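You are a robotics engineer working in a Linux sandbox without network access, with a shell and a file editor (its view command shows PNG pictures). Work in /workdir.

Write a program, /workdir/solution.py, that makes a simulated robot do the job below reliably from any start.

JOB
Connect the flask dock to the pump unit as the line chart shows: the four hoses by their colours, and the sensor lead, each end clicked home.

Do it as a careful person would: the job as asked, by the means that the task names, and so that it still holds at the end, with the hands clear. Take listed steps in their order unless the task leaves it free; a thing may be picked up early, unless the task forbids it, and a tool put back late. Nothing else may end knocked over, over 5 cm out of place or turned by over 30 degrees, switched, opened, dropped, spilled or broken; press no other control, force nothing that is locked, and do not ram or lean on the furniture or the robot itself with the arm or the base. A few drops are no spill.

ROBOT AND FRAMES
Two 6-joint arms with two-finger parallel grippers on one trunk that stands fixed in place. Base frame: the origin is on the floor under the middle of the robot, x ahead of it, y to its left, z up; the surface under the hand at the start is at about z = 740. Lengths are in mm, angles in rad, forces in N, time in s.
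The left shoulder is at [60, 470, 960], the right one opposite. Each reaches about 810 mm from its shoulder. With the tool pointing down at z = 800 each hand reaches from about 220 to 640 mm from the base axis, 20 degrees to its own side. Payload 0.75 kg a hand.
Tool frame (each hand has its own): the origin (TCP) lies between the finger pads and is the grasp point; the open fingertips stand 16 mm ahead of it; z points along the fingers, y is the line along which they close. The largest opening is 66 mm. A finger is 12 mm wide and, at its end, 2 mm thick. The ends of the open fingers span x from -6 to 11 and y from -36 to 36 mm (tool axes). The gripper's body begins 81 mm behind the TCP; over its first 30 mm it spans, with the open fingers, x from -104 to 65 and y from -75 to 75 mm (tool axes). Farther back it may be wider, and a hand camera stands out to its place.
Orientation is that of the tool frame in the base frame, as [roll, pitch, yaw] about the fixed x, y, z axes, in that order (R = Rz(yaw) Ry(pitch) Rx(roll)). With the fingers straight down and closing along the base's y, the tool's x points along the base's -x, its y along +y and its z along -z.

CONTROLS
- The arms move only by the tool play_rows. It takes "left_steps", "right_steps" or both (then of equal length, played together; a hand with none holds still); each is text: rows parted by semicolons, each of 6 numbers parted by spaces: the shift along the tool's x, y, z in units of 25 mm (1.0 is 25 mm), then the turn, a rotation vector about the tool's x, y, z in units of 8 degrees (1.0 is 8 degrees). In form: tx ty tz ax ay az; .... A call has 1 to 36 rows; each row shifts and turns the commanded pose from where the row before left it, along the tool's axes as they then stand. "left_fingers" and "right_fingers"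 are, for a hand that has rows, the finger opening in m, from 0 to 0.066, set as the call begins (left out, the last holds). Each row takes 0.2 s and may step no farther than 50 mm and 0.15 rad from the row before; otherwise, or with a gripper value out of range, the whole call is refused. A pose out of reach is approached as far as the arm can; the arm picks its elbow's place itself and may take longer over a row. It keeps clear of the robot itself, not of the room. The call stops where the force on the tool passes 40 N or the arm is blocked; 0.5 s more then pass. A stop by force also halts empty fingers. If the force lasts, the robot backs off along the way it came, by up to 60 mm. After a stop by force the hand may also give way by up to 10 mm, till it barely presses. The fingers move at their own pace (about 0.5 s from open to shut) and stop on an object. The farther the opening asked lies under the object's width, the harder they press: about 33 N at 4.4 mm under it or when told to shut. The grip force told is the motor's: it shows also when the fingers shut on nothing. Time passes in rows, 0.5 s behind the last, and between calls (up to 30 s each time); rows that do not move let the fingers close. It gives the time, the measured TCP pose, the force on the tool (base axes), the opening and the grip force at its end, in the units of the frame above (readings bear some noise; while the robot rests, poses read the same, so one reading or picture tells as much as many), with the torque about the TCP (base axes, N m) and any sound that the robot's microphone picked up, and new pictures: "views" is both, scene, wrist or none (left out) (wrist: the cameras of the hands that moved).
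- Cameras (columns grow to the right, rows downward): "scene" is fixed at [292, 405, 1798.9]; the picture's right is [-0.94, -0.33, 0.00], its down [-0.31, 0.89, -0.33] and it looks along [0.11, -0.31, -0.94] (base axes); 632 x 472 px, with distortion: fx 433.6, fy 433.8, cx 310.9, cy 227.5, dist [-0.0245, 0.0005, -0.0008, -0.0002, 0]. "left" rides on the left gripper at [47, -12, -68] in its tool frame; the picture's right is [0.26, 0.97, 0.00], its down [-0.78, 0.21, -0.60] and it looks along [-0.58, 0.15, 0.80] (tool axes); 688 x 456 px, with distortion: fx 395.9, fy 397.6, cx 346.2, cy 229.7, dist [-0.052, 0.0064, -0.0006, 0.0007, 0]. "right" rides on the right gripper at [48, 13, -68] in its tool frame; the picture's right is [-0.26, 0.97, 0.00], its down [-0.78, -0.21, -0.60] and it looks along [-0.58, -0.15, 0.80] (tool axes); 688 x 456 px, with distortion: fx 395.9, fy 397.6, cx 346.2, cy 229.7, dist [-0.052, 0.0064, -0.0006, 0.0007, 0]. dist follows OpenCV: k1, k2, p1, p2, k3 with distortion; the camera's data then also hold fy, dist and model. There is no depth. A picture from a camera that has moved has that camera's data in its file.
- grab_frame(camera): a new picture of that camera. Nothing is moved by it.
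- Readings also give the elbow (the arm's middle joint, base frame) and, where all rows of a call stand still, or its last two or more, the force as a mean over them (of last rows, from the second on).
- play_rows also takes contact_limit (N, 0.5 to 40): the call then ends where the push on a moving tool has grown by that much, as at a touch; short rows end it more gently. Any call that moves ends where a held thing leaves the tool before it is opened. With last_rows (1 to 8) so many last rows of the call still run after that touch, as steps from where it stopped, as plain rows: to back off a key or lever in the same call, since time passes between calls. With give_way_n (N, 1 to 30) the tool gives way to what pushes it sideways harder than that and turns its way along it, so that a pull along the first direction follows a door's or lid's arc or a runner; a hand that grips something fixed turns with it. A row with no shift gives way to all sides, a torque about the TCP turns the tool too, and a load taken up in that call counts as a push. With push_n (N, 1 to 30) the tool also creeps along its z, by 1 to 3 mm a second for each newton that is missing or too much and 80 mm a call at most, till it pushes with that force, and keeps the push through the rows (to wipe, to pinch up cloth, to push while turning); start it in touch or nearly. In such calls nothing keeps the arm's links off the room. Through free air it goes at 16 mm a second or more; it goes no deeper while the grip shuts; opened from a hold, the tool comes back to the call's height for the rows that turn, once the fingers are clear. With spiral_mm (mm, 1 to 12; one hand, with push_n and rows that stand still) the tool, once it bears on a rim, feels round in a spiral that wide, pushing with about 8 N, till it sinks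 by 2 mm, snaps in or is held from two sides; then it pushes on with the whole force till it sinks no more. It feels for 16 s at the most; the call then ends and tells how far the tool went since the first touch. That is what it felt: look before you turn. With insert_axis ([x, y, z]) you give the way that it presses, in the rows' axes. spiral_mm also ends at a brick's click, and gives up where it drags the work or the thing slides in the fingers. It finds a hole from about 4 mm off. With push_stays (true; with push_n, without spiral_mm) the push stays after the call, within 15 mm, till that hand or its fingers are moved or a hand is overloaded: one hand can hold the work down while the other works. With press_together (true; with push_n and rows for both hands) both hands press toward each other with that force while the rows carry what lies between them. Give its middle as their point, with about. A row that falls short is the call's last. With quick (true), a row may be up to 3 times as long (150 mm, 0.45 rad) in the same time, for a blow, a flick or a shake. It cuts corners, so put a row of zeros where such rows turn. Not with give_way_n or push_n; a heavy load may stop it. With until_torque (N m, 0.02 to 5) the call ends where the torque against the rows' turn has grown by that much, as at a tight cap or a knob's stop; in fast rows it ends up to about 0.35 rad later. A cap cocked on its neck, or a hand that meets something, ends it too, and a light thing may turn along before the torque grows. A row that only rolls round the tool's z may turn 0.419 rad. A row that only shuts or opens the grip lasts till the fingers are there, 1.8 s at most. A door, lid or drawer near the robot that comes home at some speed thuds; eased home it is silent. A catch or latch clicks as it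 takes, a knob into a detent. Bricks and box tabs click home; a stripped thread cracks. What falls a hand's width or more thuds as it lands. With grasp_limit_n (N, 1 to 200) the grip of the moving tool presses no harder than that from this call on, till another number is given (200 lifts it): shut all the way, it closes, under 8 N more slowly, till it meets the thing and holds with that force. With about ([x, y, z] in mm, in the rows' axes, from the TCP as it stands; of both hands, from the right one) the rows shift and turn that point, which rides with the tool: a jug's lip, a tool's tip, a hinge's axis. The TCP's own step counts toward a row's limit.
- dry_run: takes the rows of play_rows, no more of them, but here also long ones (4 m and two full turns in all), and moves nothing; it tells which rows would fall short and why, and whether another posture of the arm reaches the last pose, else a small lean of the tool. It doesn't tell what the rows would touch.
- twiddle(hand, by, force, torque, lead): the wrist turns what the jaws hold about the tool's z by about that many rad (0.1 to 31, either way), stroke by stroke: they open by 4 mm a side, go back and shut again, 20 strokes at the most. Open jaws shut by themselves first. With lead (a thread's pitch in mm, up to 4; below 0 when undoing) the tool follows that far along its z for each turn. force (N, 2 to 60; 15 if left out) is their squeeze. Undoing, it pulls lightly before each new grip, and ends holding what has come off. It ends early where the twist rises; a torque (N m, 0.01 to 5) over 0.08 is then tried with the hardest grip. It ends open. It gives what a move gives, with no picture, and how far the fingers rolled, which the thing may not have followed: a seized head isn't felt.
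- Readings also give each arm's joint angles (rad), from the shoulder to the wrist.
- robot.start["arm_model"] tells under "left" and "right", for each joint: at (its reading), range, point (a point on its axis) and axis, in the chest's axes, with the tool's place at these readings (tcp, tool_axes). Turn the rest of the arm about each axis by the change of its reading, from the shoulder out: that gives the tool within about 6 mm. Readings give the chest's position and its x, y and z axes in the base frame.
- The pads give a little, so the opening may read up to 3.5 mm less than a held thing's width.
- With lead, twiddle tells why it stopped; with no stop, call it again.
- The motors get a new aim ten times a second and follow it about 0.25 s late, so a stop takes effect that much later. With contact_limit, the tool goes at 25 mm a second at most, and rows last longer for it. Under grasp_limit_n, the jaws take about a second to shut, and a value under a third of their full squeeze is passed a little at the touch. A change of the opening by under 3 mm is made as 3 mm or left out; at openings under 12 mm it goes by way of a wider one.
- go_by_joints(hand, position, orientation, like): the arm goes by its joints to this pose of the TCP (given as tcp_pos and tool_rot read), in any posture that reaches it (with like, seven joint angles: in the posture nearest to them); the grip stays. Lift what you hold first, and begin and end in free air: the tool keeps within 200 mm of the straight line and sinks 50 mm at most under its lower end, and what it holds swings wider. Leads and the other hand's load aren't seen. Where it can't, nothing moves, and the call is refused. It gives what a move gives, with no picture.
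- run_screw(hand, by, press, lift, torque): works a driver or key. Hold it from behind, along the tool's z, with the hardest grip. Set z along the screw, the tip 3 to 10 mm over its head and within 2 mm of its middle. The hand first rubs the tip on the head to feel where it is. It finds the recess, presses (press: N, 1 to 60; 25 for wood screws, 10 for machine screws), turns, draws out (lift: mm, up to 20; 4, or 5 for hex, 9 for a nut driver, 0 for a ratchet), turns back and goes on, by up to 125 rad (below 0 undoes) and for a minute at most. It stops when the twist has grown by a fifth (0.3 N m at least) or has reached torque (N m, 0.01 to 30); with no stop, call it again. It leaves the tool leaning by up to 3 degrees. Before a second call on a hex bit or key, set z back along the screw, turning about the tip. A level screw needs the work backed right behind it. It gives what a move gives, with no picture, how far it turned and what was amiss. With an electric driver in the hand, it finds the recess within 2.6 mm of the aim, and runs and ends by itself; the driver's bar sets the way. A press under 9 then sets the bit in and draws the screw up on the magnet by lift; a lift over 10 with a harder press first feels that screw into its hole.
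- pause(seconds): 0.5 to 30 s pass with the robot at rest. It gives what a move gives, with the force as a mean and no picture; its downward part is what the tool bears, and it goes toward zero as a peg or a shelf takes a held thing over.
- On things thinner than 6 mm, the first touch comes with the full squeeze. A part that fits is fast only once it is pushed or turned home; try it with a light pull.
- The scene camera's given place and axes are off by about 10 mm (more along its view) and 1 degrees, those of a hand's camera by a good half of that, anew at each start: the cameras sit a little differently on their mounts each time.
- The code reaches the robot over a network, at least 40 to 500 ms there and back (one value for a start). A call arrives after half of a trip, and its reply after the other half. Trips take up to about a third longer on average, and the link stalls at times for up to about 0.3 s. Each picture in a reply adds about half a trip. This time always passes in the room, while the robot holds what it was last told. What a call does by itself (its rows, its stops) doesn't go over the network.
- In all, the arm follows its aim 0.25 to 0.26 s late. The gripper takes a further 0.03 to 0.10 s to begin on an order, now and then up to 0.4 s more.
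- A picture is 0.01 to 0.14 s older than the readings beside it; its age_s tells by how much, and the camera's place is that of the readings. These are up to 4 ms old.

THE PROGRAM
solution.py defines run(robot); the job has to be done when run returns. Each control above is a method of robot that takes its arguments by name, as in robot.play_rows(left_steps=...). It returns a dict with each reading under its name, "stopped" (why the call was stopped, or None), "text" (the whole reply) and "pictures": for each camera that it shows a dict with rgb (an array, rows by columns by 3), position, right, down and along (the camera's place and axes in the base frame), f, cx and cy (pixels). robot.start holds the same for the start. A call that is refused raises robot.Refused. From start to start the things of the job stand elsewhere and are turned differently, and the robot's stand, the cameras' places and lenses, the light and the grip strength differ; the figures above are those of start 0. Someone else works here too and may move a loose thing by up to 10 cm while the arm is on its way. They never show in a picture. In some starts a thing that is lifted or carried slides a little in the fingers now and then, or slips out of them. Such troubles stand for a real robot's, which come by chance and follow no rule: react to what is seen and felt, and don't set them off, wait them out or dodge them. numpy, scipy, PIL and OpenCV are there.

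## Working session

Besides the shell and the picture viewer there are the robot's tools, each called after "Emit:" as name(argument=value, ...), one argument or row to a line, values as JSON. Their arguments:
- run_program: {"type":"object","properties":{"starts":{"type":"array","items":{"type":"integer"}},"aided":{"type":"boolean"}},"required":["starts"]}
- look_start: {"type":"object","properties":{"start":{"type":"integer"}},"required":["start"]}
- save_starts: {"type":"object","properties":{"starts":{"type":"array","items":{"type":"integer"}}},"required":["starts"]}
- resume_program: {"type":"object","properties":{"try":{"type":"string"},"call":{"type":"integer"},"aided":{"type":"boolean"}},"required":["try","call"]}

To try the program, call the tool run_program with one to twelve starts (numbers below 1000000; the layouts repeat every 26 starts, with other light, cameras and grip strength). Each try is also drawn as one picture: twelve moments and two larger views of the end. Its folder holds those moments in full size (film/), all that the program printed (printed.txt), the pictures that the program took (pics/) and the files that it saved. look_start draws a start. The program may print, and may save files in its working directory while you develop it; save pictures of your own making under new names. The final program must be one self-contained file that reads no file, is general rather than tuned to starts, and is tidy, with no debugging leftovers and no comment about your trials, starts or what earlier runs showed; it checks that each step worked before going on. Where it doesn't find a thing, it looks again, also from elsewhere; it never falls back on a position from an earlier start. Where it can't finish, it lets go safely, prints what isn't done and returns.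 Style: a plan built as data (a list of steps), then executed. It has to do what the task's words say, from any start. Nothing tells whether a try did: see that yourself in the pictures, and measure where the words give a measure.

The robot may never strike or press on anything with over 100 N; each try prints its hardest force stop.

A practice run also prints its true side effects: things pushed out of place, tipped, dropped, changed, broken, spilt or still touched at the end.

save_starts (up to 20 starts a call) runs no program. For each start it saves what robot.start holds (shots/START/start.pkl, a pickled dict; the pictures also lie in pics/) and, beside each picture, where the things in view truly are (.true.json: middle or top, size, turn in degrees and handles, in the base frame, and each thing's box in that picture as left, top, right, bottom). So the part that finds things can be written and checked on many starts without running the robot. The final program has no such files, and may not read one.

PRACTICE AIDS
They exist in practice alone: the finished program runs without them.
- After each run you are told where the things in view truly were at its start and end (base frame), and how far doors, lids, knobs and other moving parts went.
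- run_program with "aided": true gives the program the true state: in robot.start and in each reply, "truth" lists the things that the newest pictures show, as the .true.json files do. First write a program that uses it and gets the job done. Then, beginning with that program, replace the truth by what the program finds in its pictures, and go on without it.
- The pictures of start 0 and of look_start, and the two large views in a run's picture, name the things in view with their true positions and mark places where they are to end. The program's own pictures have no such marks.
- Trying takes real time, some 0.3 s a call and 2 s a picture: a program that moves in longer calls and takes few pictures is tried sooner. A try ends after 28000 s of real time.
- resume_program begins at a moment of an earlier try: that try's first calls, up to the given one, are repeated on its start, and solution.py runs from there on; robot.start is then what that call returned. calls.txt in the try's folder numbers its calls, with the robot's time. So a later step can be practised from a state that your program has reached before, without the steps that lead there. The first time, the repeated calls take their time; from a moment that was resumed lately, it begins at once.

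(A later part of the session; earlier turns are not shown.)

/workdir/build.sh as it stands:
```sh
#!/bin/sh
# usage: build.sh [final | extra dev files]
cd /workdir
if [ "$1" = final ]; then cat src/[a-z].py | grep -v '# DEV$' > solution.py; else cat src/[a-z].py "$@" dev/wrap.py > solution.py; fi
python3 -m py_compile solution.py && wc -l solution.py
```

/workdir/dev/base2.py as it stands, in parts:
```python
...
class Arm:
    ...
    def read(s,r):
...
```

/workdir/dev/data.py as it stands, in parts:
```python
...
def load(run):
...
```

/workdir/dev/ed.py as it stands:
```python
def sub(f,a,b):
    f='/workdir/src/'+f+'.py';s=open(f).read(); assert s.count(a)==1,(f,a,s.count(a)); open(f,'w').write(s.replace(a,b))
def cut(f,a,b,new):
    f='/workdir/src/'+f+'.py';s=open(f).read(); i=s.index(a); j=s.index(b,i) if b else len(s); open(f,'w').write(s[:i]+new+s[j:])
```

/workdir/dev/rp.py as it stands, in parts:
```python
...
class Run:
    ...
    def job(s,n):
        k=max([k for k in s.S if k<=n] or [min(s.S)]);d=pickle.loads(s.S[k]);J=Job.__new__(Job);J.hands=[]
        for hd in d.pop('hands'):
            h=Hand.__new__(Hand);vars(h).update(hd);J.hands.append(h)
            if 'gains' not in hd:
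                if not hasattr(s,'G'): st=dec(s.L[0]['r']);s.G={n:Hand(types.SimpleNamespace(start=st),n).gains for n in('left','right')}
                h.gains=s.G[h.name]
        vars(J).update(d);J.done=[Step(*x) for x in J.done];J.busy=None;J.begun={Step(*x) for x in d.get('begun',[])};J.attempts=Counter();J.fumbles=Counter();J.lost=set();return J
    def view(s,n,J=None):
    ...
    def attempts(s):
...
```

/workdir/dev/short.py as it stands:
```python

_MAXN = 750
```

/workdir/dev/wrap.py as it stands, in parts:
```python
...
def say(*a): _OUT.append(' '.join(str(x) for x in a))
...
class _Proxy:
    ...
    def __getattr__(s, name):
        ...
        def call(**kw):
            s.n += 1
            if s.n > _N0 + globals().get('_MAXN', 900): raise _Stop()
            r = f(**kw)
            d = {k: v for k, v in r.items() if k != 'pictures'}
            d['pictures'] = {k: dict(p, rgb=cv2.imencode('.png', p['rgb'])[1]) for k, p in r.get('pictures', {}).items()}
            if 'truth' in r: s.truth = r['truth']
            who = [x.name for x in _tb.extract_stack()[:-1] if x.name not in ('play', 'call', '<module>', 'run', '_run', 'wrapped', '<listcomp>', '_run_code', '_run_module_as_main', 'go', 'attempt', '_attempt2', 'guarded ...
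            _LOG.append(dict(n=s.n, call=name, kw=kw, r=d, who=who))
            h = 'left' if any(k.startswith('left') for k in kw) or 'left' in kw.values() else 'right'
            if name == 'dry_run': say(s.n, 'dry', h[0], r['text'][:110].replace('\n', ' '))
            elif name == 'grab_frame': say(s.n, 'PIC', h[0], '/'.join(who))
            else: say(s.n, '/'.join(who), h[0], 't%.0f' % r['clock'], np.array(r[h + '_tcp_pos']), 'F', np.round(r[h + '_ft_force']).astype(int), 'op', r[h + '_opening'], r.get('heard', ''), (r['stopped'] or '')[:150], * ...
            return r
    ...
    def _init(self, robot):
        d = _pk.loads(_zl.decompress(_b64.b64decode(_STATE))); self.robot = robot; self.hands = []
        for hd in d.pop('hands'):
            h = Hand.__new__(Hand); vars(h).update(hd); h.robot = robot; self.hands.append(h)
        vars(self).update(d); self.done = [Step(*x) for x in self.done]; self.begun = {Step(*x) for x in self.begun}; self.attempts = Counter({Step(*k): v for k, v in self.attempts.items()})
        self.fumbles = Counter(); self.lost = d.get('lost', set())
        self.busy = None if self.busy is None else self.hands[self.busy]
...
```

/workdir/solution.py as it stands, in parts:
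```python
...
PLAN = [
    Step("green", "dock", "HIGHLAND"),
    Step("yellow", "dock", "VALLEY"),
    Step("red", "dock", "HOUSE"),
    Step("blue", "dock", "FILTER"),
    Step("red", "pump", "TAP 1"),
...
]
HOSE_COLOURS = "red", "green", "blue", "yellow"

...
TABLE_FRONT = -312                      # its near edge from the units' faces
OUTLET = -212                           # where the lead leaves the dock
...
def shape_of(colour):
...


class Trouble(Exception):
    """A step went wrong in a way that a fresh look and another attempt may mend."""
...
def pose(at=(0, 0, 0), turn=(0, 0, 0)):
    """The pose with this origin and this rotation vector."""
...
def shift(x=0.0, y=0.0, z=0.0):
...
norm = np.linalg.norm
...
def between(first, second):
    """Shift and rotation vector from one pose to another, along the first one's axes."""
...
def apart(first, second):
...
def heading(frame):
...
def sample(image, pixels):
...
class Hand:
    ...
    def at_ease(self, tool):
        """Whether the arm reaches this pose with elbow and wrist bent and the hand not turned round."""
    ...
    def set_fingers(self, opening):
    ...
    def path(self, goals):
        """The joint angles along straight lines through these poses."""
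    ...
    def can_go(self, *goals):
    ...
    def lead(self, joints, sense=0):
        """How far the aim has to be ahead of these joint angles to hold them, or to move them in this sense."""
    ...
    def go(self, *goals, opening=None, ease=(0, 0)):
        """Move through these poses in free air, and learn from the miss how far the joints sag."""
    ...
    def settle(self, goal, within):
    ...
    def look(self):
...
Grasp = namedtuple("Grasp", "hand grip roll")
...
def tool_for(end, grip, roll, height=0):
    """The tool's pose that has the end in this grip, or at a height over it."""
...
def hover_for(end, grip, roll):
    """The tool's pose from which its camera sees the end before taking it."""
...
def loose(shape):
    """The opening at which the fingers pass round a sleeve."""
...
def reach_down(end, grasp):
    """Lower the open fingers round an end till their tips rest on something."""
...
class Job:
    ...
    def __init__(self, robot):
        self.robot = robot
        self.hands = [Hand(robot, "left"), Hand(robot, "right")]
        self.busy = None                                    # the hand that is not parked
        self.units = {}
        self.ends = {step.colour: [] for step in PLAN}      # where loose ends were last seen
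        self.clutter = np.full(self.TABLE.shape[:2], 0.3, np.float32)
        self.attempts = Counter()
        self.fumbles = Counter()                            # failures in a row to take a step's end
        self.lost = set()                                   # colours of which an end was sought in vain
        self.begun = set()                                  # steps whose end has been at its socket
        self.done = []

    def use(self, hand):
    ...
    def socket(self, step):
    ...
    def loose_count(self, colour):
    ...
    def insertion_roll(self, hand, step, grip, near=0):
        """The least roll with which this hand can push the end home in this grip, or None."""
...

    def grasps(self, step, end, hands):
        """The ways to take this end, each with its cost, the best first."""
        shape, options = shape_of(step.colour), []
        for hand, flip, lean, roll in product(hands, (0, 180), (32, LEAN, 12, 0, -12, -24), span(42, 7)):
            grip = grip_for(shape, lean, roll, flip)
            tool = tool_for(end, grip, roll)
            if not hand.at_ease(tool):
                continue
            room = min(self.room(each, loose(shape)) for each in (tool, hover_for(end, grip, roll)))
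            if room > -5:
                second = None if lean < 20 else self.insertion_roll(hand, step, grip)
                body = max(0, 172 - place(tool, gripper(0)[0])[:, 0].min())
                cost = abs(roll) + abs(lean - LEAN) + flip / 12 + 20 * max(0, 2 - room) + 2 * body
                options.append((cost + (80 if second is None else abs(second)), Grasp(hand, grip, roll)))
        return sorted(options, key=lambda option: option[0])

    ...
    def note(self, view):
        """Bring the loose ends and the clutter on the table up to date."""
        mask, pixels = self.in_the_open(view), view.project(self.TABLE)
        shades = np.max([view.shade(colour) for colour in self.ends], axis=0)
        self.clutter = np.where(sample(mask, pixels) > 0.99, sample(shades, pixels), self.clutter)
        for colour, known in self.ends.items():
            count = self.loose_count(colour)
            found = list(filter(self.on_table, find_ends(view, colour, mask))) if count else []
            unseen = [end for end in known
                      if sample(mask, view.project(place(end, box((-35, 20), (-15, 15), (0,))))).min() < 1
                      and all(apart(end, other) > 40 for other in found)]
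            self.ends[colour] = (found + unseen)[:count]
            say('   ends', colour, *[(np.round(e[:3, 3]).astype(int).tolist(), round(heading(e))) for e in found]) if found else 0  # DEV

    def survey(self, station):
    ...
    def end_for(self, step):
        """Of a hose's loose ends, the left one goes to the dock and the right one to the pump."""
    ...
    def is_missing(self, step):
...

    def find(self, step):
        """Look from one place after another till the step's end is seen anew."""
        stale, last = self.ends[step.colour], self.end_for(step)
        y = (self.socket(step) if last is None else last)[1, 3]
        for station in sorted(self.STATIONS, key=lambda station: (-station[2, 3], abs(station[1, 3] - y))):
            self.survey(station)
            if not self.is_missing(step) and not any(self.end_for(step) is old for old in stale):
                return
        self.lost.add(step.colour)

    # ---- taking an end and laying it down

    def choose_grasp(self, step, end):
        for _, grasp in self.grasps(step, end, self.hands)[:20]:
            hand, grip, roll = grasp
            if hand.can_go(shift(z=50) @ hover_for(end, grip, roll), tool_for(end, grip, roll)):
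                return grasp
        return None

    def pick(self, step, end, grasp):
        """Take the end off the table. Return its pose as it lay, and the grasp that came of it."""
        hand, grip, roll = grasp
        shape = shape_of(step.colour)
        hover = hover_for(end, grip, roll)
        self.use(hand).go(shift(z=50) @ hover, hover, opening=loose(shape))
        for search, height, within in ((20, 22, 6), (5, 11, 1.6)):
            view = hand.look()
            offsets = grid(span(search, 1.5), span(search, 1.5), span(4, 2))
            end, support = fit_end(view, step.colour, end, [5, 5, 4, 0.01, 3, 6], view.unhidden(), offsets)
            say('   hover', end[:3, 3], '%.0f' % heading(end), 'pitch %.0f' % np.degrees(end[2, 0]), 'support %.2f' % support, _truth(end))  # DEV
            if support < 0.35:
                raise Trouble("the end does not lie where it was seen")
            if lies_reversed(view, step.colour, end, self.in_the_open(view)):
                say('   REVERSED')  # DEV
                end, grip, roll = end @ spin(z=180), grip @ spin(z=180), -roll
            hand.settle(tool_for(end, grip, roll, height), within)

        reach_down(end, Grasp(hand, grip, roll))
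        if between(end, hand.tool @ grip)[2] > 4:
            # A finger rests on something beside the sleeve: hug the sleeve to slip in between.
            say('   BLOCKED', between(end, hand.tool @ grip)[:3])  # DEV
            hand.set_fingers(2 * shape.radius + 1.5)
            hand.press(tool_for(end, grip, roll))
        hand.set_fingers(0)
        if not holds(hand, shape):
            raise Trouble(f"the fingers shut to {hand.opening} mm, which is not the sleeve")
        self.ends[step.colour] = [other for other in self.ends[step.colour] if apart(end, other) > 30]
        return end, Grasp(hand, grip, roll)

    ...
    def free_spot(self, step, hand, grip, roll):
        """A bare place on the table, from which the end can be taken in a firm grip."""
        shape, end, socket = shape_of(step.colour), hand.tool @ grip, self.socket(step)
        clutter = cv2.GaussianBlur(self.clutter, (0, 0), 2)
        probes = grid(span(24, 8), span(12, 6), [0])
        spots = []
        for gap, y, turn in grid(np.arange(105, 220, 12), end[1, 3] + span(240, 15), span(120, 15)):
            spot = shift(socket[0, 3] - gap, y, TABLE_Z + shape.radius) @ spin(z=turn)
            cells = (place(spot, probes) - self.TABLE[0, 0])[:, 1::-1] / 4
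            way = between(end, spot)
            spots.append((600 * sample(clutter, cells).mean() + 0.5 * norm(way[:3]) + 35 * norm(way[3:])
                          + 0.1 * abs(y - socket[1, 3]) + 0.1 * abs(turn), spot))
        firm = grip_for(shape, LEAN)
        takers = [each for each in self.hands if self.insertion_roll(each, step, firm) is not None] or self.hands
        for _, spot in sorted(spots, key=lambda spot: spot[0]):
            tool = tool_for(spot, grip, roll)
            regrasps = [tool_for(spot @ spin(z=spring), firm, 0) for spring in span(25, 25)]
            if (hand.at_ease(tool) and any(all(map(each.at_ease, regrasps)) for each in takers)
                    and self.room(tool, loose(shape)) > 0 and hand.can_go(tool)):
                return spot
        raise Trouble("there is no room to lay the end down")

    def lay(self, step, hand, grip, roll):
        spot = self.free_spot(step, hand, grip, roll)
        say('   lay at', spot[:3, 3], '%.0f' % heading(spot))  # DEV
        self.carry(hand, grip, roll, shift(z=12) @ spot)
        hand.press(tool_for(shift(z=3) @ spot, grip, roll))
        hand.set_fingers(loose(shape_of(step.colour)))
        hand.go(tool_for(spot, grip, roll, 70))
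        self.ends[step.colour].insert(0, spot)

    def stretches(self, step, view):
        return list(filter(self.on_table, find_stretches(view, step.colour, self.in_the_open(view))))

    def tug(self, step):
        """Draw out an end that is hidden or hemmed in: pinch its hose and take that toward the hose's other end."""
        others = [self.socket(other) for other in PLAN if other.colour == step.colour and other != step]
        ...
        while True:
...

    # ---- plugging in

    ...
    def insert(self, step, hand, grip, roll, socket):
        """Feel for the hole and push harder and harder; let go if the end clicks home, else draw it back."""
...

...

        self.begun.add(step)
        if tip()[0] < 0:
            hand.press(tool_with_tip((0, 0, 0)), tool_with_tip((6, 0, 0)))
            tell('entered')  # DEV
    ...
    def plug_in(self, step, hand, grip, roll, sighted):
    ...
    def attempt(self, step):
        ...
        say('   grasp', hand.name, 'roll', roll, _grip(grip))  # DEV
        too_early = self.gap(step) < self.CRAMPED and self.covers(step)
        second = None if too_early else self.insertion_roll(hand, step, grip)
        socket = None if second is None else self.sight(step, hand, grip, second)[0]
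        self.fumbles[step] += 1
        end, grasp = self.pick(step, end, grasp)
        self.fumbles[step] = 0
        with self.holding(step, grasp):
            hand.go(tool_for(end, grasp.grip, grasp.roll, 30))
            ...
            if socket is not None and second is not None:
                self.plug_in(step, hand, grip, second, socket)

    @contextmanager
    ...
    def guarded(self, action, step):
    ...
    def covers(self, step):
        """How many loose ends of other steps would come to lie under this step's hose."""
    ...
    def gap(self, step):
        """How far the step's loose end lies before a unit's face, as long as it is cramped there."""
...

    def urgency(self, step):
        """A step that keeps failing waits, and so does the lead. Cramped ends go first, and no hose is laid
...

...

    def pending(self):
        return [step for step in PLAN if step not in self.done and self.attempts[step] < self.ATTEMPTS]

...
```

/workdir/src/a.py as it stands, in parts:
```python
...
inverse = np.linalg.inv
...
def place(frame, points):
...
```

View /workdir/runs/031_start113/film.png

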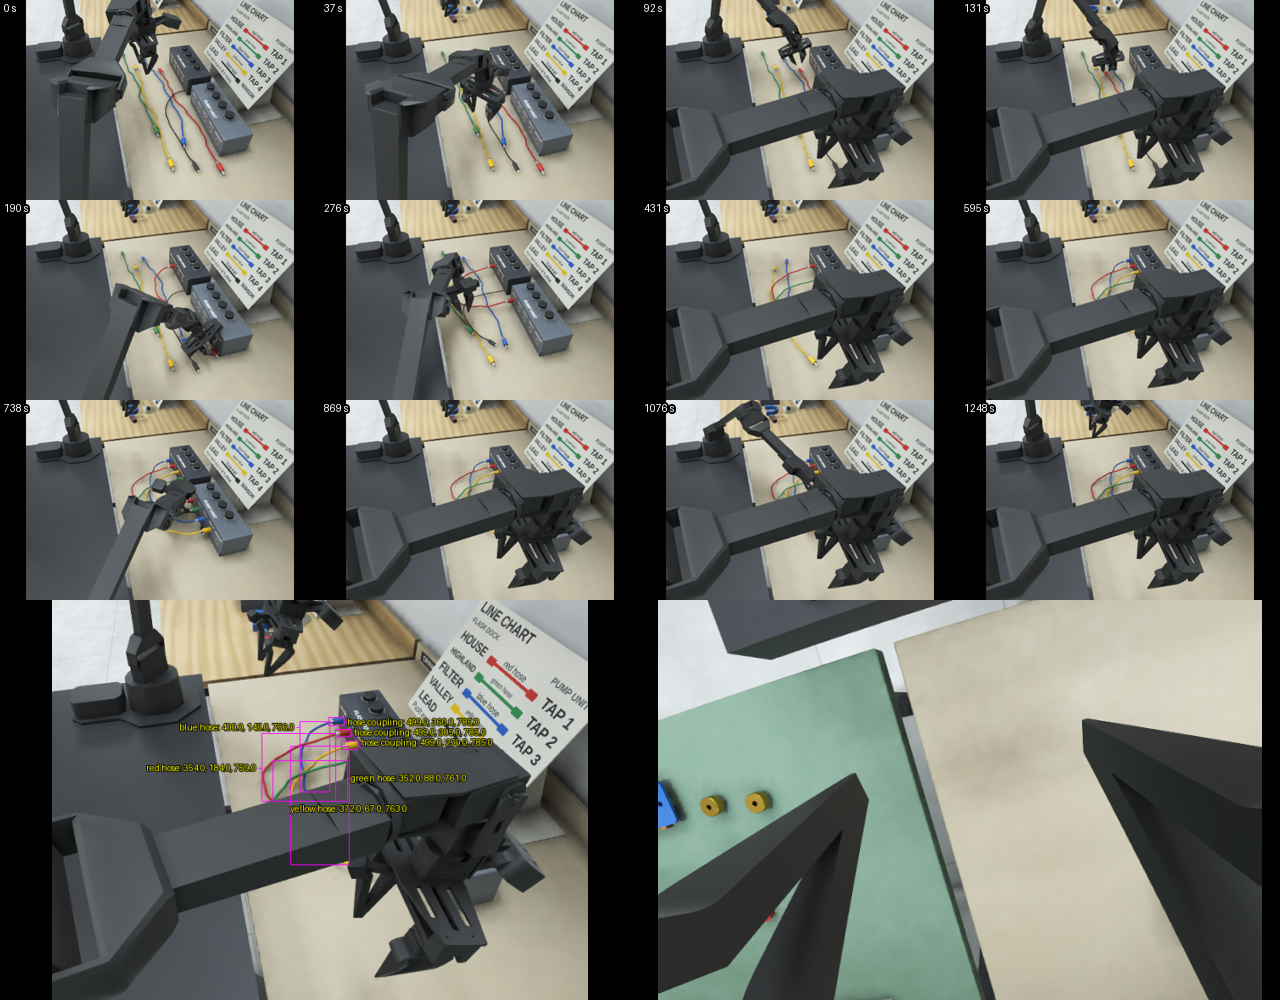

